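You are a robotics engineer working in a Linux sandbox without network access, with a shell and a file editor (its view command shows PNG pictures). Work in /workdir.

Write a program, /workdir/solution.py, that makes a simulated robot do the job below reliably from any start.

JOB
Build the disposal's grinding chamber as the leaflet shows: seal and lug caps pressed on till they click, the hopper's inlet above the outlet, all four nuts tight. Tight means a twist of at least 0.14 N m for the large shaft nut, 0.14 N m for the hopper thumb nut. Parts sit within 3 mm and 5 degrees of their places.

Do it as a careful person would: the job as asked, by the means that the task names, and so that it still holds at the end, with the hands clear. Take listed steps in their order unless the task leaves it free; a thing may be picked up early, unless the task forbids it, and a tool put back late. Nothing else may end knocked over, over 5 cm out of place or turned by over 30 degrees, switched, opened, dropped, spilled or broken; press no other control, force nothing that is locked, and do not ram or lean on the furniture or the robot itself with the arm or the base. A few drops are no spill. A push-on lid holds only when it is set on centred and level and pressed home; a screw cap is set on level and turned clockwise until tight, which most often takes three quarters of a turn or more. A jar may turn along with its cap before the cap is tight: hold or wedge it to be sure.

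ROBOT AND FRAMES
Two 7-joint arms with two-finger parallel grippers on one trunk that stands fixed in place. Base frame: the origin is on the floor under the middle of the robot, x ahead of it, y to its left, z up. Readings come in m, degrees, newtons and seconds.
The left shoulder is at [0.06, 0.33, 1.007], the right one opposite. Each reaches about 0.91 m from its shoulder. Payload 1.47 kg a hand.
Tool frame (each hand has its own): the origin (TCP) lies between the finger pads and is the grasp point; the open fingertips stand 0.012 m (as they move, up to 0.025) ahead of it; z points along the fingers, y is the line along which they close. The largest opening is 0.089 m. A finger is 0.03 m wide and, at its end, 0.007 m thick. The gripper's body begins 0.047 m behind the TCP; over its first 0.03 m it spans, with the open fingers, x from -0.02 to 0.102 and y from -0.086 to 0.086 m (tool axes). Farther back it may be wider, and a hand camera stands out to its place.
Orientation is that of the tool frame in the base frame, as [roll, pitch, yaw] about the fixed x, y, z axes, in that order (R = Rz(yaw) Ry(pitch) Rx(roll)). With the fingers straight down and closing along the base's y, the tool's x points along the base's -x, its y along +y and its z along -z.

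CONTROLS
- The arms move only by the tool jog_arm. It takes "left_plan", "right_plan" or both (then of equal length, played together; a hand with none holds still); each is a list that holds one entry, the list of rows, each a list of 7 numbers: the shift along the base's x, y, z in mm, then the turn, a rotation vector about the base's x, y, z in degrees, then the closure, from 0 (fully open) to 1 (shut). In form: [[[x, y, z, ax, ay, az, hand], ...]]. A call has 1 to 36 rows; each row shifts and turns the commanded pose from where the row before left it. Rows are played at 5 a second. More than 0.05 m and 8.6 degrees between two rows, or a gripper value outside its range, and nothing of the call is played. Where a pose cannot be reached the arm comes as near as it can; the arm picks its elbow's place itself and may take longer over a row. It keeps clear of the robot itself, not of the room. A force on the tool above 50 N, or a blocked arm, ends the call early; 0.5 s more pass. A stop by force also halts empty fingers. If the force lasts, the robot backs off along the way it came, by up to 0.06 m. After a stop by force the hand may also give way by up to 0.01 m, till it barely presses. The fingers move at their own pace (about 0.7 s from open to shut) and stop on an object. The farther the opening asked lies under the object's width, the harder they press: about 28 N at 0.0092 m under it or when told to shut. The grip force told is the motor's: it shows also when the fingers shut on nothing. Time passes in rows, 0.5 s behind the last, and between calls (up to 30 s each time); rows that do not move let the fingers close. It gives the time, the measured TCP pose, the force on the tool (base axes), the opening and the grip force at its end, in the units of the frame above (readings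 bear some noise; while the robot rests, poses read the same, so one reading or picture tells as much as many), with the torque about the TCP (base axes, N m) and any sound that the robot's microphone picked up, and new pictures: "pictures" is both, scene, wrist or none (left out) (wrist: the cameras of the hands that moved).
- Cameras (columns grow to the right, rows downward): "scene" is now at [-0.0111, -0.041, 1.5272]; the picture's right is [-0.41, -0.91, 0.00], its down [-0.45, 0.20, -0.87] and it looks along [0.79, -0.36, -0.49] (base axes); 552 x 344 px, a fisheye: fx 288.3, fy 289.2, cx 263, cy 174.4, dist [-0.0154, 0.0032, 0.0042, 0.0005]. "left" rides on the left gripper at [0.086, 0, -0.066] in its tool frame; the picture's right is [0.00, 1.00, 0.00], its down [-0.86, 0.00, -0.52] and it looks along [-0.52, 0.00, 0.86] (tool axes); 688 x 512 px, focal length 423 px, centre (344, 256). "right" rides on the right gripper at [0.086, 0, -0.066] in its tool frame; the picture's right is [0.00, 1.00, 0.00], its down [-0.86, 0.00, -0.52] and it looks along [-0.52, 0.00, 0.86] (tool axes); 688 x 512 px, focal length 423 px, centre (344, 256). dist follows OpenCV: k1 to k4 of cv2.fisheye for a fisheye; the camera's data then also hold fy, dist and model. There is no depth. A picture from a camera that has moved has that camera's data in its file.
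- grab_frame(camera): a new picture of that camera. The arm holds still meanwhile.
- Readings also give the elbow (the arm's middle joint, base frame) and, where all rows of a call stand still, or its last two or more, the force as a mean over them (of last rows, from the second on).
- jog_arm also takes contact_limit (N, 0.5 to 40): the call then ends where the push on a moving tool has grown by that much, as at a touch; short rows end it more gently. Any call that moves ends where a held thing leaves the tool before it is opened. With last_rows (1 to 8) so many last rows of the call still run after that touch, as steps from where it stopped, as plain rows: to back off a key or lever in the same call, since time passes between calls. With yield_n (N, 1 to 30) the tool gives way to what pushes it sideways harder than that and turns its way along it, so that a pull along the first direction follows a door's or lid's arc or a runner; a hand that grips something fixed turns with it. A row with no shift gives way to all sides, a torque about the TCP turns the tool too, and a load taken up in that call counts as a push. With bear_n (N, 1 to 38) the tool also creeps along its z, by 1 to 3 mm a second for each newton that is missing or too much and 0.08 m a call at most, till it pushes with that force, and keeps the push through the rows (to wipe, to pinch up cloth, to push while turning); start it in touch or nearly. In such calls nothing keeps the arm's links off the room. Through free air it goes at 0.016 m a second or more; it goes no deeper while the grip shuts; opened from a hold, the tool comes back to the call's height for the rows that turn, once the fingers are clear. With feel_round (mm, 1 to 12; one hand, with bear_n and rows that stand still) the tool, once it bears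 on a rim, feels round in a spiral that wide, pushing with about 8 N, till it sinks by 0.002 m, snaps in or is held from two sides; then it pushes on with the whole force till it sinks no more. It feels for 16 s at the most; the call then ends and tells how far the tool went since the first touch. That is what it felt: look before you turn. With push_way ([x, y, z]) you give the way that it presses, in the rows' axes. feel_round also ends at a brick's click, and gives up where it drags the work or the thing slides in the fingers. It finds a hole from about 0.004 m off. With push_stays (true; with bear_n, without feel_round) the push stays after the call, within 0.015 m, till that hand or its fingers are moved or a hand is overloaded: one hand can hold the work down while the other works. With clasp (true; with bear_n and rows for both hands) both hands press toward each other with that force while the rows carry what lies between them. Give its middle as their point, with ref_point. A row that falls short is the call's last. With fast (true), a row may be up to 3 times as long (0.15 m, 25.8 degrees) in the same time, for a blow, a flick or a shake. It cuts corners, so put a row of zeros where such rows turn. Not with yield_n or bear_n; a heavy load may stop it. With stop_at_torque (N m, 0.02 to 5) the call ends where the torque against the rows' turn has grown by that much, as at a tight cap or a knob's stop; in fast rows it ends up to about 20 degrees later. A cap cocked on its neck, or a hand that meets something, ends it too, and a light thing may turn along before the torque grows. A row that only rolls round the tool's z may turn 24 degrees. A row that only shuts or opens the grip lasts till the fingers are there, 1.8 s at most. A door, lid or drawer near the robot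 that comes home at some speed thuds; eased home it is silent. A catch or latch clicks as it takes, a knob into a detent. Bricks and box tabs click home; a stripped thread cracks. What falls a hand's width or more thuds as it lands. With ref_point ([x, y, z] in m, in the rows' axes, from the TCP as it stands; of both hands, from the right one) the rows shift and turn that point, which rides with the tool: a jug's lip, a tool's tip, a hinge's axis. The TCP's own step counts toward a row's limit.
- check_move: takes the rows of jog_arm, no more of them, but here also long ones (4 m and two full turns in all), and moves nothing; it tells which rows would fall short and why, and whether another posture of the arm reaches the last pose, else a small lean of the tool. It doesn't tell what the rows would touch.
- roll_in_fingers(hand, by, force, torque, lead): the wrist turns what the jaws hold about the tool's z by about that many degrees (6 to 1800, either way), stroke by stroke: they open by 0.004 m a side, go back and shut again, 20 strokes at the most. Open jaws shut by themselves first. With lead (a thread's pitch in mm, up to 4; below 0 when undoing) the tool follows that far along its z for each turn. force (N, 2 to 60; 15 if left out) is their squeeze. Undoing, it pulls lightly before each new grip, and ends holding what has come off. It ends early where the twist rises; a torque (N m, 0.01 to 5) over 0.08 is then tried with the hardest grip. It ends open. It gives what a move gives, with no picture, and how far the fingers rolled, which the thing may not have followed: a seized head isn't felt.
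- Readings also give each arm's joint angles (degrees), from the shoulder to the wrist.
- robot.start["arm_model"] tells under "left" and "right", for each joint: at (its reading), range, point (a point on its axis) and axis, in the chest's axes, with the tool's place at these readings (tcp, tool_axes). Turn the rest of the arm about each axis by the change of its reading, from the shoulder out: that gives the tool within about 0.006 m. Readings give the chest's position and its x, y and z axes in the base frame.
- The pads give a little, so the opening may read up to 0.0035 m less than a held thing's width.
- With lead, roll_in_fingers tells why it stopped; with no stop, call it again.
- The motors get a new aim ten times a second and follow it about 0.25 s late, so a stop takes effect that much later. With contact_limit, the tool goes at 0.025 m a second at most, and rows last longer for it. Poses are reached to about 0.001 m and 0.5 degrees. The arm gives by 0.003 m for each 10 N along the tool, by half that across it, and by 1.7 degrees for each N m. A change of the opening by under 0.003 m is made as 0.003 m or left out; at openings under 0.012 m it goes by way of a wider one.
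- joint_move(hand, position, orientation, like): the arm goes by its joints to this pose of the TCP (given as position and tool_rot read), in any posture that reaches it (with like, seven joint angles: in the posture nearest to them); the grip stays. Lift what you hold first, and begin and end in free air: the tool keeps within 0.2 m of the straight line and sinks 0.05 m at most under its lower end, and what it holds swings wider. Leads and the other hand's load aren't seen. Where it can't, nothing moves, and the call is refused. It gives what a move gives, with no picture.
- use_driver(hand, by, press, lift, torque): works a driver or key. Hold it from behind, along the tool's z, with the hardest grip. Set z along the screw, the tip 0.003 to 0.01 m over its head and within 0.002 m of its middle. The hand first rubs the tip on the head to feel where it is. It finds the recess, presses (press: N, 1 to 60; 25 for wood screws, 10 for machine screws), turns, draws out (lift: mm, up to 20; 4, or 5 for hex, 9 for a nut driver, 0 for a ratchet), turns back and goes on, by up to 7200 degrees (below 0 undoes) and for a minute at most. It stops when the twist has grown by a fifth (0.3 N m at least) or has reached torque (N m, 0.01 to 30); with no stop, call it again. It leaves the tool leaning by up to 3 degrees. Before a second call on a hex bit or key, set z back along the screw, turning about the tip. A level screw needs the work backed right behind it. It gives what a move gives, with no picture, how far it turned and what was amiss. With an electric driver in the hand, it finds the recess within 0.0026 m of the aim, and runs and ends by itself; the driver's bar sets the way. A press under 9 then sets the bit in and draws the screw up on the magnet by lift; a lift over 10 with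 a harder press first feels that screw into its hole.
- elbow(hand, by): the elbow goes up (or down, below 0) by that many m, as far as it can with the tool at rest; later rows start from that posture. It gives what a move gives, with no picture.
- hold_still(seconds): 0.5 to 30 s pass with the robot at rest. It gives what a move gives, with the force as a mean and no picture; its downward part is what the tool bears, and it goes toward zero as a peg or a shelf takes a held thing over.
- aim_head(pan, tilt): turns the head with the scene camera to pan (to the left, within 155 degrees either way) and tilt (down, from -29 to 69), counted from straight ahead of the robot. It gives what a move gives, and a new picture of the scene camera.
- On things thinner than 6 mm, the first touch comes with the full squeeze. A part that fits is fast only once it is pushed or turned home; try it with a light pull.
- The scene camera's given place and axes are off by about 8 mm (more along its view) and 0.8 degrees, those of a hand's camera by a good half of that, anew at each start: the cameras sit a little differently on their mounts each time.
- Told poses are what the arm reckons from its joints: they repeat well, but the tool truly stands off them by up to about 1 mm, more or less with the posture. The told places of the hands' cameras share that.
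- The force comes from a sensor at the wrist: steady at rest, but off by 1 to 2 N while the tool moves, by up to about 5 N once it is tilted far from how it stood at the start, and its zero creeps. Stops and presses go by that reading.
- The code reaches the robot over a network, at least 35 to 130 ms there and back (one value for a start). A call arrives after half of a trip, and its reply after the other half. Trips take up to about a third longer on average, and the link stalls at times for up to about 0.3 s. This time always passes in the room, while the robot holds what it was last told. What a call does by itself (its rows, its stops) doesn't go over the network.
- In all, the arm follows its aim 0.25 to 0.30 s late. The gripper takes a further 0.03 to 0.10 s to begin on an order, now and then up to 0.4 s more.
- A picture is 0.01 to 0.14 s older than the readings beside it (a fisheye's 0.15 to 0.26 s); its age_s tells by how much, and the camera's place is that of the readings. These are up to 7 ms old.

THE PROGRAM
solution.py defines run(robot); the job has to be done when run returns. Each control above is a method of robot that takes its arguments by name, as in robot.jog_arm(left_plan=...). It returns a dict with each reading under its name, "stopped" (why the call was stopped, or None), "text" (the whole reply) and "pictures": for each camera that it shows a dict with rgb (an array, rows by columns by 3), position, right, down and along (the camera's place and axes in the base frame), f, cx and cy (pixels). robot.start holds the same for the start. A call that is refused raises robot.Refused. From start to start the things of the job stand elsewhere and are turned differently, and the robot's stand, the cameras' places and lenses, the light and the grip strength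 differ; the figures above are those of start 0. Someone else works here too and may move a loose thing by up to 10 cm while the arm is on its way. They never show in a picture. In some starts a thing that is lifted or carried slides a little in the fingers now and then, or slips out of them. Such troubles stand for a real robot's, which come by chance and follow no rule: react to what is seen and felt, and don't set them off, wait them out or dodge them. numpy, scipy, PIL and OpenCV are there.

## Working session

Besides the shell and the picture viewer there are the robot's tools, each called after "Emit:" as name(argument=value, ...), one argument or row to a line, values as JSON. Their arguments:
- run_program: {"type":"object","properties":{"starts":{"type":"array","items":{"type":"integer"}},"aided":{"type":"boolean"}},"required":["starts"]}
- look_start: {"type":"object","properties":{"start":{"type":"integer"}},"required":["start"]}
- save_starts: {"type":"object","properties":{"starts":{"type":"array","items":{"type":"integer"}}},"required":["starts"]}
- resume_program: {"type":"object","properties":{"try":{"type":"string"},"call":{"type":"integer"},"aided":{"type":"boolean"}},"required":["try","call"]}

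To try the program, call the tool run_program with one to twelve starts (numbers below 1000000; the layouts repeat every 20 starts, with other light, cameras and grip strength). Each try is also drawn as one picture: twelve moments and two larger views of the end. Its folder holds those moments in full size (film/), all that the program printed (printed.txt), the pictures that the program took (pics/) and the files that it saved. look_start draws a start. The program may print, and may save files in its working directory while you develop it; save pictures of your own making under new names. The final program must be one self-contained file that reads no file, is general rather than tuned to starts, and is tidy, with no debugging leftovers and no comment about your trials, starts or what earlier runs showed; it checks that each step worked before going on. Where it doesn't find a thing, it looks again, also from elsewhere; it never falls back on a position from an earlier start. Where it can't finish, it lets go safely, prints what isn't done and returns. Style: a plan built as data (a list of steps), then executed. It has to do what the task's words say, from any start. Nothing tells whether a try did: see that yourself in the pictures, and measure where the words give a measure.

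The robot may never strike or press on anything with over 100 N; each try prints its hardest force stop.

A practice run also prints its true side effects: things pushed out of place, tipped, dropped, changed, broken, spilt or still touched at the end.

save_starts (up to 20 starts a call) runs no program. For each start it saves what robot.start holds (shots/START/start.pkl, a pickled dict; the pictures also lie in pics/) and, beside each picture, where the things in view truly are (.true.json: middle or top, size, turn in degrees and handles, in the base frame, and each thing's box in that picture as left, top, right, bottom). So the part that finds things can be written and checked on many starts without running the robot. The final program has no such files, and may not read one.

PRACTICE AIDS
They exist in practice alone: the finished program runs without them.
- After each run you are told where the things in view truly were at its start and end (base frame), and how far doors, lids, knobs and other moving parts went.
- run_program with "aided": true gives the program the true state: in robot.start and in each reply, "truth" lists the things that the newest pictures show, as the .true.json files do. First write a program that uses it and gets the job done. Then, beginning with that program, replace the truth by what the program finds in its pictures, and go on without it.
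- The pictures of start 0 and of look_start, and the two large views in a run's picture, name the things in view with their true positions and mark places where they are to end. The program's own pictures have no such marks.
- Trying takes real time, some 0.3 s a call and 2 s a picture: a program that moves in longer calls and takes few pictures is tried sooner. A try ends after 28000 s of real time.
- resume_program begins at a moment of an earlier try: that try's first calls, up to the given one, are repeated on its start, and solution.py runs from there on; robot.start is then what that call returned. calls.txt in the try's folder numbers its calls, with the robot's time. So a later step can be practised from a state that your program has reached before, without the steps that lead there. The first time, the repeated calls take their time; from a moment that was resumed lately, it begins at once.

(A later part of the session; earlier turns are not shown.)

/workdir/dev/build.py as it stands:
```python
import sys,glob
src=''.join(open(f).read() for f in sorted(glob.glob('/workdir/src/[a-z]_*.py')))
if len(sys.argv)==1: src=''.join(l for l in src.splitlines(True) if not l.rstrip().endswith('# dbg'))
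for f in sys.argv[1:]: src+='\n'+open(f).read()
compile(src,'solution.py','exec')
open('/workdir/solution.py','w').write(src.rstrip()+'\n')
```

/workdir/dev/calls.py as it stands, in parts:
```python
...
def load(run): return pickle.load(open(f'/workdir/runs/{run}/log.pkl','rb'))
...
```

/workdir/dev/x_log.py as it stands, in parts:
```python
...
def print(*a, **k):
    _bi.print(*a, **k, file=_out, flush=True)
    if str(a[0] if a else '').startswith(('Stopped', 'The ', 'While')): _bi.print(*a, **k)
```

```bash
cd /workdir; cat src/d_arm.py src/e_bench.py
```

```text
# ---------------------------------------------------------------- an arm

FULL_OPENING = 89.0
CAMERA = np.array([86.0, 0.0, -66.0])           # in the tool frame
SIGHT = np.array([-0.43, 0.0, 0.903])           # the line of sight that passes just over the fingers
WRIST = np.array([0.0, 0.0, -265.0])
ROLL_LIMIT = 168.0
TRUNK_ROOM = 330.0                              # the tool keeps this far from the trunk's axis
ROWS = 36
ELBOW = np.array([52.5, -190.0, 293.0])         # the outer end of the right elbow, from the shoulder of the upright arm
ELBOW_ROOM = 172.0                              # how far it should stand out at most, as a wall cabinet hangs beside it
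UPRIGHT = (0, 0, 45, 98, 0, 82)                 # joint angles in which the arm stands upright within that room


def viewpoint(target, azimuth, lean, distance):
    axes = attitude(azimuth, lean)
    return frame(target - axes @ (CAMERA + distance * SIGHT), axes)


class Arm:
    def __init__(self, robot, side):
        self.robot, self.side, self.readings = robot, side, robot.start
        model = robot.start["arm_model"][side]
        chest = frame(1000 * np.array(robot.start["chest position"]), np.array(robot.start["chest axes"]).T)
        self.zero, self.limits = np.array(model["at"]), np.array(model["range"])
        self.axes = np.array(model["axis"]) @ chest[:3, :3].T
        self.axes /= norm(self.axes, axis=1)[:, None]
        self.pivots = apply(chest, 1000 * np.array(model["point"]))
        self.tool = chest @ frame(1000 * np.array(model["tcp"]), spin(unspin(np.array(model["tool_axes"]).T)))
        self.shoulder = self.pivots[1]
        self.outward = np.sign(self.shoulder[1])
        self.asked, self.clicked = self.opening, False
        self.mount, self.calibrated = np.eye(4), False
        self.load, self.hold = None, np.eye(4)              # the part in the fingers and its pose in the tool frame
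        self.taken = None                                   # how the part first showed there

    # readings

    def reading(self, name):
        return np.array(self.readings[f"{self.side}_{name}"], float)

    @property
    def pose(self):
        return frame(1000 * self.reading("position"), Rotation.from_euler("xyz", self.reading("tool_rot"), degrees=True).as_matrix())

    @property
    def opening(self):
        return 1000 * float(self.reading("opening"))

    @property
    def grips(self):
        """Whether the fingers press on something."""
        return self.reading("finger_force") > 1.5 and self.opening > 2.5

    # kinematics

    def forward(self, joints):
        turned, moved = np.tile(np.eye(3), (len(joints), 1, 1)), np.zeros((len(joints), 3))
        axes, pivots = [], []
        for axis, pivot, angles in zip(self.axes, self.pivots, (joints - self.zero).T):
            axes.append(turned @ axis)
            pivots.append(turned @ pivot + moved)
            turned = turned @ spin(angles[:, None] * axis)
            moved = pivots[-1] - turned @ pivot
        return turned @ self.tool[:3, :3], turned @ self.tool[:3, 3] + moved, np.stack(axes, 1), np.stack(pivots, 1)

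    def solve(self, poses):
        """Joint angles for the tool poses, and whether each is reached."""
        poses = np.reshape(poses, (-1, 4, 4))
        way = poses[:, :3, 3] - self.shoulder
        joints = np.tile([0, 10, 0, 100, 0, 70, 0.0], (len(poses), 1))
        joints[:, 0] = np.sign(self.axes[0, 2]) * np.degrees(np.arctan2(way[:, 1], way[:, 0]))
        turned, _, axes, _ = self.forward(joints)
        camera = np.einsum("nji,nj->ni", turned, poses[:, :3, 0])
        joints[:, 6] = np.degrees(np.arctan2(camera[:, 1], camera[:, 0])) * np.sign((axes[:, 6] * turned[:, :, 2]).sum(1))
        free, lever = [0, 1, 3, 4, 5, 6], 250.0
        for count in range(25):
            if count == 8 and self.side == "right":         # tucks the elbow in, away from the wall cabinet
                joints[:, 2] = np.clip(-2.5 * joints[:, 1], -35, 20)
                joints[:, 0] -= joints[:, 2] / 2
            turned, place, axes, pivots = self.forward(joints)
            error = np.c_[poses[:, :3, 3] - place, lever * np.radians(unspin(poses[:, :3, :3] @ turned.transpose(0, 2, 1)))]
            slopes = np.concatenate([np.cross(axes, place[:, None] - pivots), lever * axes], 2)[:, free]
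            step = np.linalg.solve(slopes @ slopes.transpose(0, 2, 1) + 100 * np.eye(6), slopes @ error[..., None])[..., 0]
            joints[:, free] += np.degrees(step * np.minimum(1, 0.4 / (abs(step).max(1, keepdims=True) + 1e-9)))
            joints[:, 6] = wrap(joints[:, 6])
            joints[:, :6] = joints[:, :6].clip(self.limits[:6, 0] + 3, self.limits[:6, 1] - 3)
            joints[:, 3] = joints[:, 3].clip(30)
        return joints, (norm(error, axis=1) < 0.5) & (abs(joints[:, 6]) < ROLL_LIMIT) & (norm(poses[:, :2, 3], axis=1) > TRUNK_ROOM)

    def crowding(self, joints):
        """By how much the elbow stands out beyond its room."""
        out = -Rotation.from_euler("ZYZ", joints[:, :3], degrees=True).apply(ELBOW)[:, 1]
        return (out - ELBOW_ROOM).clip(0) * (self.side == "right")

    def reaches(self, poses):
        return self.solve(poses)[1]

    def radial(self, point):
        return bearing(point - self.shoulder)

    def easiest(self, poses, costs, elbow_cost=0.0):
        """The cheapest of the poses that can be reached without folding the arm up, if there is one."""
        joints, reached = self.solve(poses)
        costs = np.where(reached & (joints[:, 3] < 168), costs + elbow_cost * self.crowding(joints), np.inf)
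        return poses[costs.argmin()] if np.isfinite(costs).any() else None

    def drawn_in(self, pose):
        """The pose, or the nearest one toward or away from the shoulder that can be reached."""
        outward, shifts = heading(self.radial(pose[:3, 3])), np.arange(-300, 200, 10)
        if (found := self.easiest([shifted(pose, by * outward) for by in shifts], abs(shifts))) is None:
            raise Trouble(f"the {self.side} arm can't get there")
        return found

    def vantage(self, point, turn, lean, distance):
        """A pose from which the camera sees the point, turned so far from the arm's line and leaning about that much."""
        azimuth, leans = self.radial(point) + turn, np.arange(0, 56, 5)
        pose = self.easiest([viewpoint(point, azimuth, a, distance) for a in leans], abs(leans - lean), 0.8)
        return self.drawn_in(viewpoint(point, azimuth, 55 if abs(turn) < 55 else lean, distance)) if pose is None else pose

    # motion

    def call(self, control, **arguments):
        try:
            self.readings = getattr(self.robot, control)(**arguments)
        except self.robot.Refused as refusal:
            raise Refusal(f"{control} was refused: {refusal}") from None
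        self.clicked |= bool(re.search(r"heard.*(snap|click)", self.readings["text"]))
        if self.load:
            self.load.pose = self.pose @ self.hold
        return self.readings["stopped"]

    def row(self, shift=(0, 0, 0), turn=(0, 0, 0), opening=None):
        opening = self.asked if opening is None else opening
        return [float(value) for value in (*shift, *turn, np.clip(1 - opening / FULL_OPENING, 0, 1))]

    def play(self, rows, **options):
        """Plays the rows, and tells why they were stopped, if they were."""
        for first in range(0, len(rows), ROWS):
            if stopped := self.call("jog_arm", **{f"{self.side}_plan": [rows[first:first + ROWS]]}, **options):
                return stopped
        return None

    def rows_to(self, goal, step):
        shift, turn = goal[:3, 3] - self.pose[:3, 3], unspin(goal[:3, :3] @ self.pose[:3, :3].T)
        count = int(max(norm(shift) / step, norm(turn) / 8)) + 1
        return [self.row(shift / count, turn / count)] * count

    def glide(self, goal, step=22.0):
        """Goes straight to the pose through free air."""
        if stopped := self.play(self.rows_to(goal, step)):
            raise Trouble(stopped)

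    def rise(self, height, step=12.0):
        self.glide(shifted(self.pose, height * UP), step)

    def feel(self, goal, step=2.0, limit=4.0):
        """Goes straight toward the pose, and tells whether it touched something."""
        return bool(self.play(self.rows_to(goal, step), contact_limit=limit))

    def turn_joints(self, pose, joints):
        angles = Rotation.from_matrix(pose[:3, :3]).as_euler("xyz", degrees=True)
        if stopped := self.call("joint_move", hand=self.side, position=(pose[:3, 3] / 1000).tolist(),
                                orientation=angles.tolist(), like=joints.tolist()):
            raise Trouble(stopped)

    def swing(self, goal):
        """Goes to the pose by the joints, by way of the upright posture if the elbow would stand out too far on the direct way."""
        here, there = self.reading("joint angles"), self.solve(goal)[0][0]
        crowding = self.crowding(np.linspace(here, there, 15))
        if crowding.max() > max(crowding[0], crowding[-1]) + 8:
            upright = np.array([*UPRIGHT, (here[6] + there[6]) / 2])
            axes, place, _, _ = self.forward(upright[None])
            self.turn_joints(frame(place[0], axes[0]), upright)
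        try:
            self.turn_joints(goal, there)
        except Refusal:                         # stretched out or folded up, the arm may go the last bit only in a straight line
            easier = shifted(goal, (60 if there[3] > 100 else -50) * heading(self.radial(apply(goal, WRIST))))
            self.turn_joints(easier, self.solve(easier)[0][0])
            self.glide(goal)

    def open_to(self, opening):
        self.asked = float(np.clip(opening, 0, FULL_OPENING))
        self.play([self.row()])

    def settle(self):
        self.call("hold_still", seconds=0.5)

    def look(self):
        self.settle()
        picture = self.robot.grab_frame(camera=self.side)["pictures"][self.side]
        return View(picture, self.mount, Thing(hand_kind(round(self.opening)), self.pose))


# ---------------------------------------------------------------- the bench: what is where

USUAL_TABLE = 740.0             # where the search begins; the motor's fit then gives the height
TRAY_DISTANCE = 290.0           # about how far to the sides of the motor the search for the trays begins
RESTS = {"left": (300, 410), "right": (300, -340)}
WRIST_ROOM = 165.0              # between a wrist and the other hand at rest
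HEADROOM = 45.0
REACH_MARGIN = 8.0
FOUND, SURE = 0.45, 0.58        # shares of a shape's edges in a picture: for a find, and for a small thing to be beyond doubt
MOUNT_SLACK = np.array([5, 5, 5, 0.6, 0.6, 0.6])
CALIBRATION_VIEWS = [           # turn from the arm's line, lean, distance, and how far aside the camera aims
    (0, 25, 330, 0), (-60, 15, 240, 60), (-120, 0, 220, 0), (0, 0, 220, -70), (0, 35, 230, 70), (60, 15, 300, -80), (120, 0, 220, 0)]
SURVEY_VIEWS = [                # turn from the arm's line, distance, and how far beyond the tray's middle the camera aims
    (0, 410, 0), (0, 280, -70), (0, 300, 50), (45, 410, 0), (45, 280, -70), (0, 410, -130), (0, 410, 100)]
SEARCH_VIEWS = [                # turn from the arm's line, and how far ahead and inward of the last known place it aims
    (0, 0, 0), (45, 0, 0), (0, -150, 0), (0, 0, 170), (45, -60, -170), (0, 120, 0)]


def has_colour(thing, view):
    inner, outer, height = thing.kind.face
    face = np.linspace(inner, outer, 6)[:, None, None] * heading(np.arange(0, 360, 15.0)) + height * UP
    hue, saturation, _ = view.colours(apply(thing.pose, face))
    if thing.kind.hue is None:
        return np.mean(saturation > 0.33) < 0.3
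    least, share = (0.4, 0.3) if thing.kind.hue < 60 else (0.2, 0.1)    # the trays themselves are of a warm colour
    return np.mean((saturation > least) & (abs(wrap(hue - thing.kind.hue)) < 30)) > share


def resting_slack(kind):
    return [3, 3, 0.3 if kind.grip else 4, 0, 0, 4 * bool(kind.period)]


def refine(kind, pose, views, others, turns):
    """Fits a resting thing to the views, after the one of the turns that they bear out best."""
    fits = [fit(kind, pose @ level(yaw=turn), views, resting_slack(kind), others, rough=True) for turn in turns]
    return max(fits, key=lambda thing: thing.support)


def orient(tray, view):
    """Turns a tray end for end if the colour of the wooden sticks shows at its other end."""
    sticks = RACK + np.array([[(x, y, 0) for x in range(-65, 66, 3)] for y in (-38, -35, -32, 32, 35, 38)])
    tray.pose = max((tray.pose, tray.pose @ level(yaw=180)), key=lambda pose: np.prod(view.colours(apply(pose, sticks))[1:], 0).mean())


def sort_out(claims, wanted, known):
    """One thing for each of the wanted kinds, as far as they are found; of two parts in one place the clearer counts."""
    found, wanted = [], list(wanted)
    for thing in sorted(claims, key=lambda claim: claim.kind.handicap - claim.score):
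        rivals = [other for other in (*found, *known) if other.kind.grip and thing.kind.grip]
        alone = all(apart(thing.pose, other.pose) > 0.8 * max(thing.shape.radius, other.shape.radius) for other in rivals)
        if alone and thing.score > FOUND and thing.kind in wanted:
            wanted.remove(thing.kind)
            found.append(thing)
    return found


class Bench:
    def __init__(self, robot):
        self.robot = robot
        self.arms = [Arm(robot, side) for side in ("left", "right")]
        self.motor, self.trays, self.loose, self.fitted = None, [], [], []
        self.active = None      # the arm that is over the bench
        self.main = None        # the arm that is best placed between the motor and the parts tray

    @property
    def table(self):
        return self.motor.place[2] - FLANGE if self.motor else USUAL_TABLE

    def things(self, *but):
        return [t for t in (self.motor, *self.trays, *self.loose, *self.fitted) if t and t not in but]

    def other(self, arm):
        return next(other for other in self.arms if other is not arm)

    def nearest_arm(self, point):
        return min(self.arms, key=lambda arm: norm(arm.shoulder[:2] - point[:2]))

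    def move_motor(self, pose):
        change = pose @ inv(self.motor.pose)
        for thing in (self.motor, *self.fitted):
            thing.pose = change @ thing.pose

    def clearance(self, shape, poses, things, most=10.0):
        """For each pose, the least gap between the shape and the things or the table."""
        poses = np.reshape(poses, (-1, 4, 4))
        points = shape.skin @ poses[:, :3, :3].transpose(0, 2, 1) + poses[:, None, :3, 3]
        gaps = np.minimum(points[..., 2] - self.table, most)
        for thing in things:
            near = points[..., 2] < thing.place[2] + thing.shape.high + most
            near[near] = norm(points[near][:, :2] - thing.place[:2], axis=1) < thing.shape.radius + most
            if near.any():
                gaps[near] = np.minimum(gaps[near], thing.gap(points[near]))
        return gaps.min(1)

    def settled(self, kind, pose):
        """The pose at the height at which the thing rests there: on the table, a tray or the tray's sticks."""
        if not kind.grip:
            return pose
        height = 0.0
        for tray in self.trays:
            local = apply(inv(tray.pose), pose[:3, 3])
            if (abs(local[:2]) < (125, 165)).all():
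                racked = tray.kind is HOPPER_TRAY and kind.big and norm(local[:2] - RACK[:2]) < 30
                height = STICKS if racked else TRAY_FLOOR
        return shifted(pose, (self.table + height - pose[2, 3]) * UP)

    # getting about

    def strain(self, arm, tools, opening, lift, obstacles):
        """How awkward each pose of the tool is; infinite where it can't be reached or the hand has no room on its way down."""
        tools = np.array(tools)
        joints, fine = arm.solve(tools)
        fine &= arm.reaches([shifted(t, lift * UP + REACH_MARGIN * heading(arm.radial(t[:3, 3]))) for t in tools])
        fine &= norm((tools @ [*WRIST, 1])[:, :2] - RESTS[self.other(arm).side], axis=1) > WRIST_ROOM
        costs = np.full(len(tools), np.inf)
        if fine.any():
            tools, roll = tools[fine], abs(joints[fine, 6])
            gaps = np.min([self.clearance(hand_kind(round(opening), True).shape, [shifted(t, height * UP) for t in tools], obstacles, 4.0)
                           for height in np.arange(2.5, 3 + 2 * lift, 25)], 0)
            aside = arm.outward * (tools[:, :3, :3] @ WRIST) @ heading(arm.radial(tools[0, :3, 3]) + 90)
            costs[fine] = np.where(gaps > 1.5, 3 * (4 - gaps), np.inf) + 0.02 * roll + 0.1 * (roll - 120).clip(0) + 0.1 * aside.clip(0)
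        return costs

    def rest(self, arm):
        self.travel(arm, frame((*RESTS[arm.side], self.table + 330), attitude(0)), alone=False)

    def aloft(self, arm, pose):
        """A pose over this one in which the hand and its load are above everything."""
        points = apply(pose, hand_kind(round(arm.opening), True).shape.skin)
        if arm.load:
            points = np.r_[points, apply(pose @ arm.hold, arm.load.shape.skin)]
        top = max([t.place[2] + t.shape.high for t in self.things(arm.load)], default=USUAL_TABLE + 200)
        lacking = top + HEADROOM - points[:, 2].min()
        return arm.drawn_in(shifted(pose, lacking * UP)) if lacking > 5 else pose

    def travel(self, arm, goal, opening=None, alone=True):
        """Brings the tool to a pose by way of the free air above the bench, with the other arm out of its way."""
        if alone and self.active is not arm:
            self.rest(self.other(arm))
            self.active = arm
        here = arm.pose
        if (start := self.aloft(arm, here)) is not here:
            arm.glide(start)
        arm.swing(end := self.aloft(arm, goal))
        if opening is not None:
            arm.open_to(opening)
        if end is not goal:
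            arm.glide(goal)

    def overlook(self, arm, point, distance=410.0, turn=0.0):
        self.travel(arm, arm.vantage(point, turn, 25, distance))
        return arm.look()

    # finding things

    def claims(self, kinds, view, centre, reach, others):
        """All that has the shape and the colour of a thing of one of these kinds, resting near a point."""
        things = [refine(kind, self.settled(kind, pose), [view], others, kind.likes)
                  for kind in dict.fromkeys(kinds) for pose in search(kind, view, centre, reach)]
        return [thing for thing in things if thing.score > FOUND and (not thing.kind.grip or has_colour(thing, view))]

    def detect(self, kinds, view, centre, reach, others):
        """The clearest things of these kinds near a point that are none of the others."""
        return sort_out(self.claims(kinds, view, centre, reach, others), kinds, others)

    def spot(self, part, view, reach, others):
        """Updates the pose of a loose part from a close view, and tells whether it is still about where it was."""
        kind, yaw = part.kind, yaw_of(part.pose)
        poses = search(kind, view, part.place, reach, yaw + np.arange(-6, 7, 3) * bool(kind.period))
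        for seen in sort_out([refine(kind, self.settled(kind, pose), [view], others, (0,)) for pose in poses], [kind], others):
            print("  spot", (seen.place - part.place).round(2), round(wrap(yaw_of(seen.pose) - yaw), 1), round(seen.score, 2))  # dbg
            if (kind.big or kind.quarters or seen.score > SURE) and abs(wrap(yaw_of(seen.pose) - yaw)) < 15:
                part.pose = seen.pose
                return True
        return False

    def inspect(self, arm, find, kinds, others):
        """What close looks from two sides make of a small part that was seen from afar, if they bear the find out."""
        options = np.array([(arm.radial(find.place) + turn, lean, distance)
                            for turn in range(-120, 121, 30) for lean in (0, 15, 30) for distance in (165, 260)])
        poses, views = [viewpoint(find.place, *option) for option in options], []
        costs = self.strain(arm, poses, arm.opening, 40, others) + options @ (0, 0.2, 0.2)
        while len(views) < 2 and np.isfinite(costs).any():
            self.travel(arm, poses[costs.argmin()])
            views.append(arm.look())
            costs[abs(wrap(options[:, 0] - options[costs.argmin(), 0], 180)) < 50] = np.inf
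        seen = [refine(kind, self.settled(kind, pose), views, others, kind.likes)
                for kind in kinds for view in views for pose in search(kind, view, find.place, 12)]
        print("  inspect", len(views), [round(max([t.score for t in seen if t.kind is kind], default=0), 2) for kind in kinds])  # dbg
        return next((thing for thing in sort_out(seen, kinds, others) if thing.score > SURE), None)

    def glimpse_motor(self):
        """Where the head camera sees the motor's wooden board."""
        grid = np.stack(np.meshgrid(np.arange(150, 1100, 5.0), np.arange(-900, 900, 5.0), [self.table], indexing="ij"), -1)[:, :, 0]
        for pan in (None, 0, -40, 40):
            if pan is not None:
                for arm in self.arms:
                    self.rest(arm)
                self.active = None
            reply = self.robot.start if pan is None else self.robot.aim_head(pan=pan, tilt=50)
            view = View(reply["pictures"]["scene"])
            hue, saturation, value = view.colours(grid)
            wood = (abs(hue - 32) < 12) & (saturation > 0.35) & (value > 0.12)
            wood &= view.within(view.project(grid)) & (norm(grid[..., :2], axis=2) < 1050)
            wood = cv2.morphologyEx(wood.astype(np.float32), cv2.MORPH_OPEN, np.ones((3, 3)))
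            share = cv2.GaussianBlur(cv2.blur(wood, (41, 41), borderType=cv2.BORDER_CONSTANT), (0, 0), 3)
            if share.max() > 0.1:
                yield grid.reshape(-1, 3)[share.argmax()]

    def calibrate(self, arm, thing):
        """Finds the error of the camera's mount from views all round a thing, and the thing's pose with it."""
        for _ in range(3):
            views = []
            for turn, lean, distance, aside in CALIBRATION_VIEWS:
                aim = thing.place + aside * heading(arm.radial(thing.place) + turn + 90)
                self.travel(arm, arm.vantage(aim, turn, lean, distance))
                views.append(arm.look())
            result = calibrated(thing, views, self.things(thing))
            if result.score > 0.55:
                thing.pose, arm.mount, arm.calibrated = result.pose, views[0].mount, True
                print("CAL", arm.side, arm.mount[:3, 3].round(2), unspin(arm.mount[:3, :3]).round(2), result.place.round(2), round(yaw_of(result.pose), 2), round(result.score, 2))  # dbg
                return
            self.relocate(thing, arm)
        raise Trouble(f"the {arm.side} camera could not be calibrated")

    def find_motor(self):
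        for point in self.glimpse_motor():
            arm = self.main = self.nearest_arm(point + TRAY_DISTANCE / 2 * heading(bearing(point) - 90))
            for turn in (0, -50):
                view = self.overlook(arm, point + FLANGE * UP, 330, turn)
                if found := self.detect([MOTOR], view, point + FLANGE * UP, 130, []):
                    self.motor = found[0]
                    return self.calibrate(arm, self.motor)
        raise Trouble("the motor was not found")

    def survey(self, side, tray_kind, kinds):
        """Finds a tray beside the motor and the parts that belong on it."""
        tray = Thing(tray_kind, level(self.motor.place - FLANGE * UP + TRAY_DISTANCE * heading(bearing(self.motor.place) + side)))
        arm = self.nearest_arm(tray.place)
        orient(tray, self.relocate(tray, arm))
        self.trays = [other for other in self.trays if other.kind is not tray_kind] + [tray]
        if not arm.calibrated:
            sample = Thing(kinds[0], tray.pose)
            self.relocate(sample, arm)
            self.calibrate(arm, sample)
        views, claims = [], []
        for turn, distance, beyond in SURVEY_VIEWS:
            view = self.overlook(arm, tray.place + beyond * heading(arm.radial(tray.place)), distance, turn * arm.outward)
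            if not views:
                lying = level((*tray.place[:2], self.table), yaw_of(tray.pose))
                tray.pose = fit(tray_kind, lying, [view], [3, 3, 0, 0, 0, 4], self.things(tray), (8, 6, 4, 3, 2)).pose
                orient(tray, view)
            views = [*views[-2:], view]
            claims += self.claims(kinds, view, tray.place + TRAY_FLOOR * UP, 220, self.things())
            found = sort_out([refine(t.kind, t.pose, views, self.things(), t.kind.likes) for t in claims], kinds, self.loose)
            print("  SURVEY", len(found), "of", len(kinds), " ".join(f"{t.kind.name.split()[-1]}{t.score:.2f}" for t in found))  # dbg
            if len(found) == len(kinds) and len(views) > 1:
                self.loose += found
                return
        raise Trouble("not all of its parts were found")

    def assembly(self):
        """The motor with all that is fitted to it, as one kind of thing."""
        solids = [solid for thing in (self.motor, *self.fitted) for solid in thing.shape.placed(inv(self.motor.pose) @ thing.pose)]
        return Kind(MOTOR.name, Shape(*solids), period=360, likes=MOTOR.likes)

    def relocate(self, thing, arm=None):
        """Finds a thing anew, first where it was and then farther off, and returns the view that shows it."""
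        is_motor, place = thing is self.motor, self.settled(thing.kind, thing.pose)[:3, 3]
        kinds = [self.assembly()] if is_motor else POSTURES.get(thing.kind.name, [thing.kind])
        arm = arm or min(self.arms, key=lambda arm: (not arm.calibrated, norm(arm.shoulder - place)))
        others = self.things(thing, *(self.fitted if is_motor else ()))
        for turn, ahead, inward in SEARCH_VIEWS:
            centre = place + (ahead, -arm.outward * inward, 0)
            view = self.overlook(arm, centre, 330 if is_motor else 410, turn * arm.outward)
            for find in self.detect(kinds * 2, view, centre, 150, others)[:3]:
                print("  search", turn, ahead, inward, find.kind.quarters, (find.place - place).round(), round(find.score, 2))  # dbg
                if find.kind.big or (find := self.inspect(arm, find, kinds, others)):
                    if is_motor:
                        self.move_motor(find.pose)
                    else:
                        thing.kind, thing.pose = find.kind, find.pose
                    return view
        raise Trouble(f"the {thing.kind.name} was not found")


def calibrated(thing, views, others):
    """Fits one pose of the thing and one error of the camera's mount to all the views."""
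    kind, yaw = thing.kind, yaw_of(thing.pose)
    places = np.array([(search(kind, view, thing.place, 25, [yaw]) or [thing.pose])[0][:3, 3] for view in views])
    slopes, misses = [], []
    for view, place in zip(views, places):
        across = np.eye(3) - np.outer(place - view.eye, place - view.eye) / norm(place - view.eye) ** 2
        slopes.append(across @ np.c_[np.eye(3)[:, :2], -view.pose[:3, :3]])
        misses.append(across @ (place - thing.place))
    step = np.linalg.lstsq(np.r_[np.concatenate(slopes), 0.1 * np.eye(5)], np.r_[np.concatenate(misses), np.zeros(5)], rcond=None)[0]
    for view in views:
        view.mount = view.mount @ frame(step[2:])
    slack = np.array([5, 5, 0.7 if kind.grip else 10, 0, 0, 2 * bool(kind.period)])
    return fit(kind, shifted(thing.pose, [*step[:2], 0]), views, slack, others, (4, 4, 3, 3, 2, 2, 1.5, 1, 1), mount_slack=MOUNT_SLACK)
```

```bash
cd /workdir/dev; cat t28.py; python3 t28.py | tail -40; cat calls.py; cat res.py; cat x_log.py
```

```text
from calls import *
for run in sorted(glob.glob('/workdir/runs/0[345]*')):
    try: L=load(run.split('/')[-1])
    except Exception: continue
    st=[e for e in L if e['name']=='step' and e['step']==19]
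    if not st: continue
    E=[e for e in L if e['n']>st[0]['n'] and 'reply' in e and e['name']=='jog_arm']
    for a,b in zip(E,E[1:]):
        h='left' if 'left_plan' in a['args'] else 'right';r=a['args'][h+'_plan'][0]
        if a['args'].get('contact_limit')==4 and abs(r[0][2])<.5 and len(r)>10:
            o=b['reply'];T=Rotation.from_euler('xyz',o[h+'_tool_rot'],degrees=True).as_matrix()
            print(run[-12:],b['n'],h[0],np.round(a['reply'][h+'_joint angles']).astype(int),'lean',round(180-tilt_of(frame((0,0,0),T))),'z',round(1000*o[h+'_position'][2]),'F',round(norm(o[h+'_force'])),'went',round(1000*norm(np.subtract(o[h+'_position'],a['reply'][h+'_position']))),'myaw',round(yaw_of(st[0]['saved']['things'][0][1])),'az',round(bearing(T[:,2])),(o['stopped'] or '')[28:70])
/035_start60 665 l [ 60  42  -4  98 -86  47 130] lean 59 z 808 F 10 went 0 myaw -99 az 5 
/035_start62 658 l [ 61  34  -3 111 -80  56 140] lean 59 z 806 F 10 went 0 myaw -92 az 18 
/035_start63 624 r [-108  -52  132  149   -3  -66   41] lean 61 z 805 F 10 went 0 myaw -97 az 20 
/035_start64 716 r [-15  47  39 145   6 -65 -31] lean 61 z 805 F 11 went 0 myaw 102 az 24 
/035_start69 661 r [-112  -52  131  150   -5  -68   42] lean 61 z 807 F 11 went 0 myaw -79 az 16 
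/035_start70 643 l [ 60  41  -3 100 -81  53 133] lean 59 z 805 F 9 went 1 myaw -98 az 13 
/035_start71 649 l [ 60  36  -4 108 -80  55 137] lean 59 z 807 F 7 went 0 myaw -108 az 18 
/036_start69 7 r [-111  -52  131  150   -4  -67   42] lean 60 z 807 F 16 went 115 myaw -79 az 16 
/037_start69 7 r [-111  -54  130  150   -5  -68   43] lean 60 z 806 F 15 went 115 myaw -79 az 16 
038_start104 719 r [-12  49  42 144  14 -69 -33] lean 61 z 807 F 18 went 43 myaw 102 az 20 
038_start109 699 r [  26   14   -3  143 -165   38  174] lean 60 z 807 F 20 went 109 myaw -82 az 13 
038_start112 698 r [  34   19  -14  135  167   33 -168] lean 58 z 806 F 20 went 42 myaw -11 az 26 
038_start113 662 l [ 57  33  -2 113 -89  51 139] lean 58 z 807 F 16 went 97 myaw 16 az 10 
038_start114 680 r [  -4   19   41  141 -138   43  149] lean 56 z 809 F 17 went 131 myaw -169 az 11 
038_start115 633 r [  13   21   24  135 -130   45  151] lean 58 z 805 F 14 went 56 myaw 12 az 3 
038_start118 717 r [  -3   18   33  140 -132   44  150] lean 56 z 807 F 16 went 37 myaw -89 az -1 
043_start137 649 r [-86 -59 116 149 -11 -53  63] lean 56 z 809 F 16 went 90 myaw 85 az 16 
044_start120 648 r [   0   19   31  138 -131   43  150] lean 56 z 808 F 17 went 36 myaw -97 az -1 
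044_start122 643 l [ 53  30   3 119 -90  54 142] lean 58 z 807 F 17 went 91 myaw -92 az 12 
044_start129 663 l [ 60  45  -2  93 -80  52 128] lean 58 z 806 F 18 went 106 myaw -93 az 10 
051_start157 8 r [-12  45  32 148  -2 -68 -25] lean 62 z 806 F 16 went 88 myaw 87 az 26 
053_start200 639 r [  -8   19   37  138 -131   40  146] lean 54 z 809 F 18 went 35 myaw -97 az 0 
053_start202 664 r [  37   15   -4  142 -168   38  176] lean 61 z 807 F 1 went 3 myaw -92 az 24 ): the force on the tool passed its limit 
053_start202 682 r [  32   15    1  141 -167   38  174] lean 60 z 808 F 17 went 93 myaw -92 az 24 
053_start203 662 r [-10  49  40 148  10 -74 -31] lean 62 z 807 F 16 went 74 myaw -95 az 24 
053_start204 743 r [  22   18    5  138 -165   38  172] lean 61 z 805 F 1 went 3 myaw 102 az 17 ): the force on the tool passed its limit 
053_start204 754 r [  22   19    4  137 -163   37  170] lean 60 z 804 F 17 went 38 myaw 102 az 16 
053_start209 779 r [ 18  37   6 150  10 -69  -3] lean 60 z 806 F 18 went 115 myaw -79 az 15 
053_start213 661 r [  28   22    7  145 -165   60  174] lean 73 z 803 F 16 went 102 myaw 14 az 22 
053_start214 890 r [  -1   18   38  141 -138   42  150] lean 56 z 808 F 17 went 131 myaw -170 az 11 
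053_start217 664 r [  27   15    2  141 -168   38  174] lean 60 z 805 F 21 went 85 myaw 88 az 21 
from lib import *
def load(run): return pickle.load(open(f'/workdir/runs/{run}/log.pkl','rb'))
def show(L,a=0,b=9999):
    for e in L:
        if not a<=e["n"]<=b or "reply" not in e or e['n']==0: continue
        k=e['args'];o=e['reply'];h='left' if 'left_plan' in k or k.get('hand')=='left' or k.get('camera')=='left' else 'right'
        if e['name'] in('hold_still','grab_frame'): continue
        rows=k.get(h+'_plan',[[]])[0];T=Rotation.from_euler('xyz',o[h+'_tool_rot'],degrees=True).as_matrix()
        print(e['n'],'%.0f'%o['clock'],e['name'][:5],h[0],len(rows) or '',np.sum(rows,0)[:6].round(1) if rows else '',{a:b for a,b in k.items() if a in('contact_limit','bear_n','feel_round')} or '','->',(1000*np.array(o[h+'_position'])).round(1),'az%.0f'%bearing(T[:,0]),'w%.1f'%(1000*o[h+'_opening']),'F',np.array(o[h+'_force']),'M%.2f'%o[h+'_moment'][2],(o['stopped'] or '')[:110],*[l for l in o['text'].splitlines() if 'heard' in l])
KINDS={k.name:k for k in (MOTOR,PARTS_TRAY,HOPPER_TRAY,SEAL,SPACER,FLYWHEEL,SHAFT_NUT,LUG,CAP,RING,GASKET,HOPPER,THUMB_NUT)}
def looks(run,keep=lambda e:True):
    """(entry, view, things, load) for each picture"""
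    L=load(run);files=sorted(glob.glob(f'/workdir/runs/{run}/pics/*_[lr]*.png'))[2:];out=[]
    E=[e for e in L if 'state' in e];files=sorted(glob.glob(f'/workdir/runs/{run}/pics/*_[lr]*.png'))[-len(E):]
    for e,f in zip(E,files):
        if not keep(e): continue
        s=e['state'];v=view(f,s['mount']);v.hand=Thing(hand_kind(round(s['opening'])),s['tool'])
        T=[Thing(KINDS[n],p) for n,p,_,_ in s['things']];ld=[t for t,x in zip(T,s['things']) if x[2]]
        out.append((e,v,T,ld[0] if ld else None))
    return out
if __name__=='__main__': show(load(sys.argv[1]),*map(int,sys.argv[2:]))
"""res.py RUN STEP: builds solution.py to resume at that step; prints the call"""
import sys,pickle,os,numpy as np
run,k=sys.argv[1],int(sys.argv[2]);L=pickle.load(open(f'/workdir/runs/{run}/log.pkl','rb'))
if len(sys.argv)>3:
    e=[e for e in L if e['n']==int(sys.argv[3]) and 'state' in e][0];s=dict(e['state']);s['mounts']=[(np.eye(4),False),(s['mount'],True)];s['home']=s['things'][0][1][:3,3]
else: e=[e for e in L if e['name']=='step' and e['step']==k][0];s=e['saved']
d=dict(step=k,things=[(n,p.tolist(),l,f) for n,p,l,f in s['things']],mounts=[(m.tolist(),c) for m,c in s['mounts']],home=None if s['home'] is None else s['home'].tolist())
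os.system('python3 /workdir/dev/build.py /workdir/dev/x_log.py')
open('/workdir/solution.py','a').write(f'_RESUME = {d!r}\n');print('call',e['n'],'(+ the earlier offset, if that try was resumed itself)')
import pickle as _pk, traceback as _tb
_LOG, _B = [], []
def _state(b): return dict(things=[(t.kind.name, t.pose.copy(), any(t is a.load for a in b.arms), t in b.fitted) for t in b.things()], mounts=[(a.mount.copy(), a.calibrated) for a in b.arms], home=b.home)
class _Logged:
    def __init__(s, r): s.r = r; s.start = r.start; s.Refused = r.Refused; s.n = 0; _LOG.append(dict(name='start', n=0, reply=s.slim(r.start)))
    def slim(s, o): return {**o, 'pictures': {k: {a: b for a, b in p.items() if a != 'rgb'} for k, p in (o.get('pictures') or {}).items()}}
    def __getattr__(s, name):
        def f(**k):
            s.n += 1
            e = dict(name=name, n=s.n, args=k); _LOG.append(e)
            o = getattr(s.r, name)(**k); e['reply'] = s.slim(o)
            if name == 'grab_frame' and _B:
                b = _B[0]; arm = b.arms[k['camera'] == 'right']
                e['state'] = dict(_state(b), mount=arm.mount.copy(), hold=arm.hold.copy(), tool=arm.pose, opening=arm.opening, where=[f.name for f in _tb.extract_stack()[-6:-2]])
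            return o
        return f
_RESUME = None
_init = Builder.__init__
def _i(s, r):
    _init(s, r); _B[:] = [s]
    if _RESUME:
        s.main = s.arms[1]
        K = {k.name: k for k in globals().values() if isinstance(k, Kind)}
        for n, p, _, fitted in _RESUME['things']:
            t = Thing(K[n], np.array(p))
            if t.kind is MOTOR: s.motor = t
            else: (s.fitted if fitted else s.loose if t.kind.grip else s.trays).append(t)
        for a, (m, c) in zip(s.arms, _RESUME['mounts']): a.mount, a.calibrated = np.array(m), c
        s.home = None if _RESUME['home'] is None else np.array(_RESUME['home'])
Builder.__init__ = _i
_carry = Builder.carry_out
def _c(b, step):
    k = [s is step for s in PLAN].index(True)
    if _RESUME and k < _RESUME['step']: return
    _LOG.append(dict(name='step', n=b.robot.n, step=k, saved=_state(b)))
    print(f'#{k}@{b.robot.n}', end=' ')
    _carry(b, step)
Builder.carry_out = _c
_run = run
def run(robot):
    try: _run(_Logged(robot))
    finally: _pk.dump(_LOG, open('log.pkl', 'wb'))
import builtins as _bi
_out = open('out.txt', 'w')
def print(*a, **k):
    _bi.print(*a, **k, file=_out, flush=True)
    if str(a[0] if a else '').startswith(('Stopped', 'The ', 'While')): _bi.print(*a, **k)
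```

```bash
cd /workdir/dev; python3 calls.py 053_start202 658 690; python3 - <<'E'
from calls import *
for run,ns in(('053_start202',(663,664,667,668,682)),('053_start204',(742,743,754))):
    L=load(run)
    for e in L:
        if e['n'] in ns and 'reply' in e:
            print(run,e['n'],e['reply']['text'][:900].replace('\n',' | '));print()
E
```

```text
659 1300 jog_a r 6 [  0.   0. 112.   0.   0.   0.]  -> [ 535.  -113.1 1045.5] az-121 w30.5 F [ 0.2 -0.1 -0.3] M-0.01 
660 1304 joint r    -> [ 458.3  -88.2 1045.3] az24 w30.5 F [-0.4 -0.4 -0.2] M0.01 
661 1305 jog_a r 1 [0. 0. 0. 0. 0. 0.]  -> [ 458.5  -88.4 1045.2] az24 w0.0 F [-0.6 -0.4 -0.2] M0.00 
662 1308 jog_a r 11 [  -8.2   -5.4 -237.6   -0.1    0.2    0. ]  -> [450.2 -93.9 807.5] az24 w0.0 F [-0.4 -0.5 -0.3] M0.03 
663 1311 jog_a r 18 [64.  28.6  0.1 -0.  -0.1 -0. ] {'contact_limit': 4.0} -> [500.4 -72.5 807.2] az24 w0.0 F [-0.7 -0.9  0. ] M0.04 stopped in row 16 (right hand): the force on the tool changed by as much as was asked; the commanded pose now 
664 1312 jog_a r 11 [98.2 43.8  4.   0.   0.   0. ]  -> [502.  -70.  806.9] az24 w0.0 F [ 0.  -0.1 -0.5] M0.01 stopped in row 4 (right hand): the force on the tool passed its limit at 50 N (the readings are from after the
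665 1314 jog_a r 4 [-27.4 -12.2   0.    0.    0.    0. ]  -> [475.4 -83.7 806.5] az24 w0.0 F [ 0.  -0.5 -0.3] M0.05 
666 1315 jog_a r 4 [-27.4 -12.2   0.    0.    0.    0. ]  -> [447.4 -95.6 806.4] az24 w0.0 F [-0.1 -0.6 -0.2] M0.06 
667 1318 jog_a r 11 [-17.1 -10.4 238.5   0.    0.    0. ]  -> [434.6 -98.8 953.1] az25 w0.0 F [-0.3 -0.5 -0.5] M0.03 stopped in row 9 (right hand): the arm was blocked (forearm on something outside); the commanded pose is now t
669 1320 jog_a r 1 [0. 0. 0. 0. 0. 0.]  -> [434.4 -98.6 953. ] az25 w8.1 F [ 0.  -0.3 -0.4] M0.03 
670 1323 jog_a r 24 [-8.5 -5.3 92.3  0.   0.   0. ] {'contact_limit': 9} -> [437.6 -89.  975. ] az26 w8.1 F [-0.3 -0.7 -0.3] M0.05 stopped in row 9 (right hand): the arm was blocked (forearm on something outside); the commanded pose is now t
671 1325 jog_a r 4 [ 0.   0.  70.5  0.   0.   0. ]  -> [ 441.9  -74.7 1008.2] az27 w8.1 F [-0.1 -0.3 -0.2] M0.03 stopped in row 4 (right hand): the arm was blocked (forearm on something outside); the commanded pose is now t
673 1327 jog_a r 1 [0. 0. 0. 0. 0. 0.]  -> [ 441.7  -74.8 1007.9] az27 w16.0 F [ 0.  -0.5 -0.3] M0.05 
674 1330 jog_a r 10 [ 0.  0. 38.  0.  0.  0.] {'contact_limit': 9} -> [ 442.1  -74.6 1045.8] az27 w16.0 F [-0.1 -0.4 -0.2] M0.03 
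675 1333 joint r    -> [ 544.8  -56.1 1095.7] az29 w16.0 F [ 0.3 -0.2 -0.2] M0.01 
678 1364 joint r    -> [ 454.4  -90.7 1045.1] az24 w16.0 F [ 0.2 -0.4 -0.7] M0.05 
679 1365 jog_a r 1 [0. 0. 0. 0. 0. 0.]  -> [ 454.5  -90.8 1045.3] az24 w0.0 F [ 0.  -0.3 -0.5] M0.04 
680 1368 jog_a r 11 [   0.2    0.1 -238.     0.     0.1   -0.1]  -> [454.8 -90.6 807.5] az24 w0.0 F [ 0.  -0.5 -0.1] M0.05 
681 1372 jog_a r 18 [64.  28.2 -0.2  0.   0.1 -0.1] {'contact_limit': 4.0} -> [503.9 -69.  807.9] az24 w0.0 F [-1.2 -0.6 -0.4] M0.04 stopped in row 16 (right hand): the force on the tool changed by as much as was asked; the commanded pose now 
682 1374 jog_a r 11 [93.5 41.2  4.   0.   0.   0. ]  -> [587.6 -29.5 808.2] az24 w0.0 F [-15.8  -6.9   1.5] M0.08 
683 1376 jog_a r 4 [-27.4 -12.1   0.    0.    0.    0. ]  -> [569.9 -40.4 812.6] az24 w0.0 F [-0.1 -0.4 -0.2] M0.04 
684 1377 jog_a r 4 [-27.4 -12.1   0.    0.    0.    0. ]  -> [542.1 -52.  811.9] az24 w0.0 F [-0.2 -0.3 -0.3] M0.02 
685 1380 jog_a r 11 [  0.    0.  232.6   0.    0.    0. ]  -> [ 542.   -51.9 1043.8] az24 w0.0 F [ 0.  -0.8 -0.5] M0.08 
686 1384 joint r    -> [ 631.5  -18.1 1095.6] az29 w0.0 F [ 0.1 -0.3 -0.3] M0.01 
689 1416 joint l    -> [ 299.8  410.4 1071. ] az-0 w86.8 F [ 0.1 -0.3  0.2] M-0.02 
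690 1419 joint r    -> [ 398.5    7.6 1082.5] az60 w0.0 F [ 0.1 -0.2 -0.2] M0.00 
053_start202 663 clock: 1311.2 | left_position: [0.2996, 0.4104, 1.0711] | left_tool_rot: [180.0, 0.1, -0.1] | left_force: [0.1, 0.1, 0.2] | left_moment: [-0.03, 0.0, -0.02] | left_opening: 0.0868 | left_finger_force: 0.1 | left_joint angles: [-17.2, -44.4, -0.9, 136.5, -0.6, 88.0, -17.9] | left_elbow: [-0.1, 0.281, 1.2529] | right_position: [0.5004, -0.0725, 0.8072] | right_tool_rot: [-179.8, -60.9, 23.8] | right_force: [-0.7, -0.9, 0.0] | right_moment: [0.07, -0.05, 0.04] | right_opening: 0.0 | right_finger_force: 21.1 | right_joint angles: [37.2, 14.7, -4.5, 141.9, -168.3, 37.7, 176.1] | right_elbow: [0.162, -0.2578, 1.2772] | right joints allow a turn about the tool's z of: [0.0, -360.0] | chest position: [-0.0001, 0.0, 1.007] | chest axes: [[1.0, 0.0, 0.0], [0.0, 1.0, 0.0], [0.0, 0.0, 1.0]] | head pan, tilt: [1.4, 55.4] | stopped in row 16 (right hand): the force on the tool changed by as much as was asked; the commanded pose now lies on th

053_start202 664 clock: 1312.5 | left_position: [0.2998, 0.4106, 1.071] | left_tool_rot: [179.9, 0.1, -0.1] | left_force: [0.1, -0.2, 0.0] | left_moment: [0.02, -0.02, -0.03] | left_opening: 0.0868 | left_finger_force: 0.1 | left_joint angles: [-17.2, -44.4, -0.9, 136.5, -0.6, 88.0, -17.9] | left_elbow: [-0.1, 0.281, 1.2529] | right_position: [0.502, -0.07, 0.8069] | right_tool_rot: [-179.8, -60.7, 24.1] | right_force: [0.0, -0.1, -0.5] | right_moment: [0.06, -0.06, 0.01] | right_opening: 0.0 | right_finger_force: 0.0 | right_joint angles: [34.2, 15.0, -1.7, 141.3, -168.5, 37.2, 175.3] | right_elbow: [0.1647, -0.2601, 1.277] | right joints allow a turn about the tool's z of: [0.0, -360.0] | chest position: [0.0001, 0.0001, 1.007] | chest axes: [[1.0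, 0.0001, -0.0001], [-0.0001, 1.0, -0.0001], [0.0001, 0.0001, 1.0]] | head pan, tilt: [1.4, 55.4] | stops so far: 1, the hardest at 50 N | stopped in row 4 (right hand): the force on the tool passed its

053_start202 667 clock: 1317.5 | left_position: [0.2994, 0.4109, 1.0709] | left_tool_rot: [179.9, 0.1, -0.1] | left_force: [-0.1, -0.3, 0.5] | left_moment: [0.03, -0.02, -0.02] | left_opening: 0.0868 | left_finger_force: 0.1 | left_joint angles: [-17.2, -44.4, -0.8, 136.5, -0.6, 88.0, -17.8] | left_elbow: [-0.1, 0.281, 1.2529] | right_position: [0.4346, -0.0988, 0.9531] | right_tool_rot: [179.3, -60.5, 25.2] | right_force: [-0.3, -0.5, -0.5] | right_moment: [0.08, -0.09, 0.03] | right_opening: 0.0 | right_finger_force: 0.1 | right_joint angles: [37.0, -20.6, -7.3, 151.5, -151.1, 13.2, 152.0] | right_elbow: [0.02, -0.368, 1.3] | right joints allow a turn about the tool's z of: [110.0, -360.0] | the right forearm leant on something, up to 28 N | chest position: [-0.0003, 0.0006, 1.007] | chest axes: [[1.0, 0.0, 0.0003], [0.0, 1.0, -0.0006], [-0.0003, 0.0006, 1.0]] | head pan, tilt: [1.4, 55.4] | stops so far: 2, the hardest at 50 N | stopped in row 9 

053_start202 668 clock: 1318.6 | left_position: [0.2993, 0.411, 1.0709] | left_tool_rot: [179.9, 0.1, -0.1] | left_force: [0.0, -0.2, 0.3] | left_mean force: [-0.04, -0.21, 0.4] | left_moment: [0.01, -0.01, -0.02] | left_opening: 0.0868 | left_finger_force: 0.1 | left_joint angles: [-17.2, -44.4, -0.8, 136.5, -0.6, 88.0, -17.8] | left_elbow: [-0.1, 0.281, 1.2529] | right_position: [0.4347, -0.0986, 0.9533] | right_tool_rot: [179.3, -60.5, 25.2] | right_force: [-0.3, -0.4, -0.4] | right_mean force: [-0.19, -0.42, -0.45] | right_moment: [0.06, -0.08, 0.02] | right_opening: 0.0 | right_finger_force: 0.0 | right_joint angles: [37.1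, -20.6, -7.4, 151.5, -151.1, 13.1, 152.0] | right_elbow: [0.021, -0.368, 1.3] | the right forearm leant on something, up to 16 N | chest position: [-0.0003, 0.0006, 1.007] | chest axes: [[1.0, 0.0, 0.0004], [0.0, 1.0, -0.0007], [-0.0004, 0.0007, 1.0]] | head pan, tilt: [1.4, 55.4] | stops so far: 2, the hardest at 50 N

053_start202 682 clock: 1374.3 | left_position: [0.2994, 0.4102, 1.0712] | left_tool_rot: [180.0, 0.1, -0.1] | left_force: [0.0, -0.3, 0.7] | left_moment: [0.03, -0.01, -0.02] | left_opening: 0.0868 | left_finger_force: 0.1 | left_joint angles: [-17.2, -44.4, -0.9, 136.5, -0.6, 88.0, -17.8] | left_elbow: [-0.1, 0.281, 1.2529] | right_position: [0.5876, -0.0295, 0.8082] | right_tool_rot: [-180.0, -60.2, 24.1] | right_force: [-15.8, -6.9, 1.5] | right_moment: [0.05, -0.14, 0.08] | right_opening: 0.0 | right_finger_force: 22.9 | right_joint angles: [12.6, 28.5, 17.8, 120.8, -163.9, 30.0, 160.8] | right_elbow: [0.2362, -0.2739, 1.2399] | right joints allow a turn about the tool's z of: [110.0, -360.0] | chest position: [-0.0003, 0.0, 1.0071] | chest axes: [[1.0, 0.0, 0.0004], [0.0, 1.0, 0.0002], [-0.0004, -0.0002, 1.0]] | head pan, tilt: [1.4, 55.4] | hardest press of base, trunk or arm so far: 49 N | stops so far: 4, the hardest at 50 N

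053_start204 742 clock: 1548.3 | left_position: [0.2998, 0.4097, 1.0703] | left_tool_rot: [180.0, 0.0, 0.0] | left_force: [-0.6, -0.4, 1.6] | left_moment: [0.07, -0.09, -0.01] | left_opening: 0.0868 | left_finger_force: 0.2 | left_joint angles: [-17.4, -44.6, -0.7, 136.8, -0.4, 87.8, -17.8] | left_elbow: [-0.1011, 0.28, 1.2518] | right_position: [0.5461, -0.1142, 0.805] | right_tool_rot: [-179.3, -61.1, 15.6] | right_force: [-0.4, -0.6, -0.5] | right_moment: [0.05, -0.07, 0.05] | right_opening: 0.0 | right_finger_force: 21.3 | right_joint angles: [21.6, 17.9, 4.6, 137.7, -165.1, 37.5, 171.8] | right_elbow: [0.1891, -0.2749, 1.2699] | right joints allow a turn about the tool's z of: [10.0, -360.0] | chest position: [-0.0001, -0.0, 1.007] | chest axes: [[1.0, 0.0, 0.0], [0.0, 1.0, 0.0], [0.0, 0.0, 1.0]] | head pan, tilt: [-4.4, 44.9] | stopped in row 16 (right hand): the force on the tool changed by as much as was asked; the commanded pose now lie

053_start204 743 clock: 1549.5 | left_position: [0.2999, 0.4098, 1.0703] | left_tool_rot: [180.0, 0.0, 0.0] | left_force: [-0.9, -0.5, 0.7] | left_moment: [0.09, -0.14, -0.01] | left_opening: 0.0868 | left_finger_force: 0.0 | left_joint angles: [-17.4, -44.6, -0.7, 136.8, -0.4, 87.8, -17.8] | left_elbow: [-0.1011, 0.28, 1.2518] | right_position: [0.5485, -0.1132, 0.8051] | right_tool_rot: [-179.3, -60.9, 15.9] | right_force: [0.4, -0.2, -0.8] | right_moment: [0.04, -0.05, 0.06] | right_opening: 0.0 | right_finger_force: 0.0 | right_joint angles: [21.0, 18.2, 5.0, 137.0, -165.4, 36.8, 171.7] | right_elbow: [0.19, -0.2749, 1.269] | right joints allow a turn about the tool's z of: [10.0, -360.0] | chest position: [0.0001, 0.0001, 1.007] | chest axes: [[1.0, 0.0001, -0.0001], [-0.0001, 1.0, -0.0001], [0.0001, 0.0001, 1.0]] | head pan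, tilt: [-4.4, 44.9] | stops so far: 1, the hardest at 50 N | stopped in row 4 (right hand): the force on the tool passe

053_start204 754 clock: 1597.7 | left_position: [0.2994, 0.4095, 1.0705] | left_tool_rot: [180.0, 0.0, 0.0] | left_force: [-0.8, -0.5, 1.6] | left_moment: [0.08, -0.12, 0.0] | left_opening: 0.0868 | left_finger_force: 0.1 | left_joint angles: [-17.4, -44.6, -0.7, 136.8, -0.4, 87.8, -17.8] | left_elbow: [-0.1011, 0.28, 1.2518] | right_position: [0.585, -0.0989, 0.8037] | right_tool_rot: [179.1, -60.0, 16.7] | right_force: [-16.6, -4.3, -0.1] | right_moment: [0.04, -0.07, 0.11] | right_opening: 0.0 | right_finger_force: 0.1 | right_joint angles: [14.4, 23.9, 11.0, 128.1, -161.8, 33.2, 164.6] | right_elbow: [0.2181, -0.279, 1.2539] | right joints allow a turn about the tool's z of: [110.0, -360.0] | chest position: [-0.0005, -0.0001, 1.007] | chest axes: [[1.0, 0.0, 0.0004], [0.0, 1.0, 0.0001], [-0.0004, -0.0001, 1.0]] | head pan, tilt: [-4.4, 44.9] | stops so far: 1, the hardest at 50 N
```

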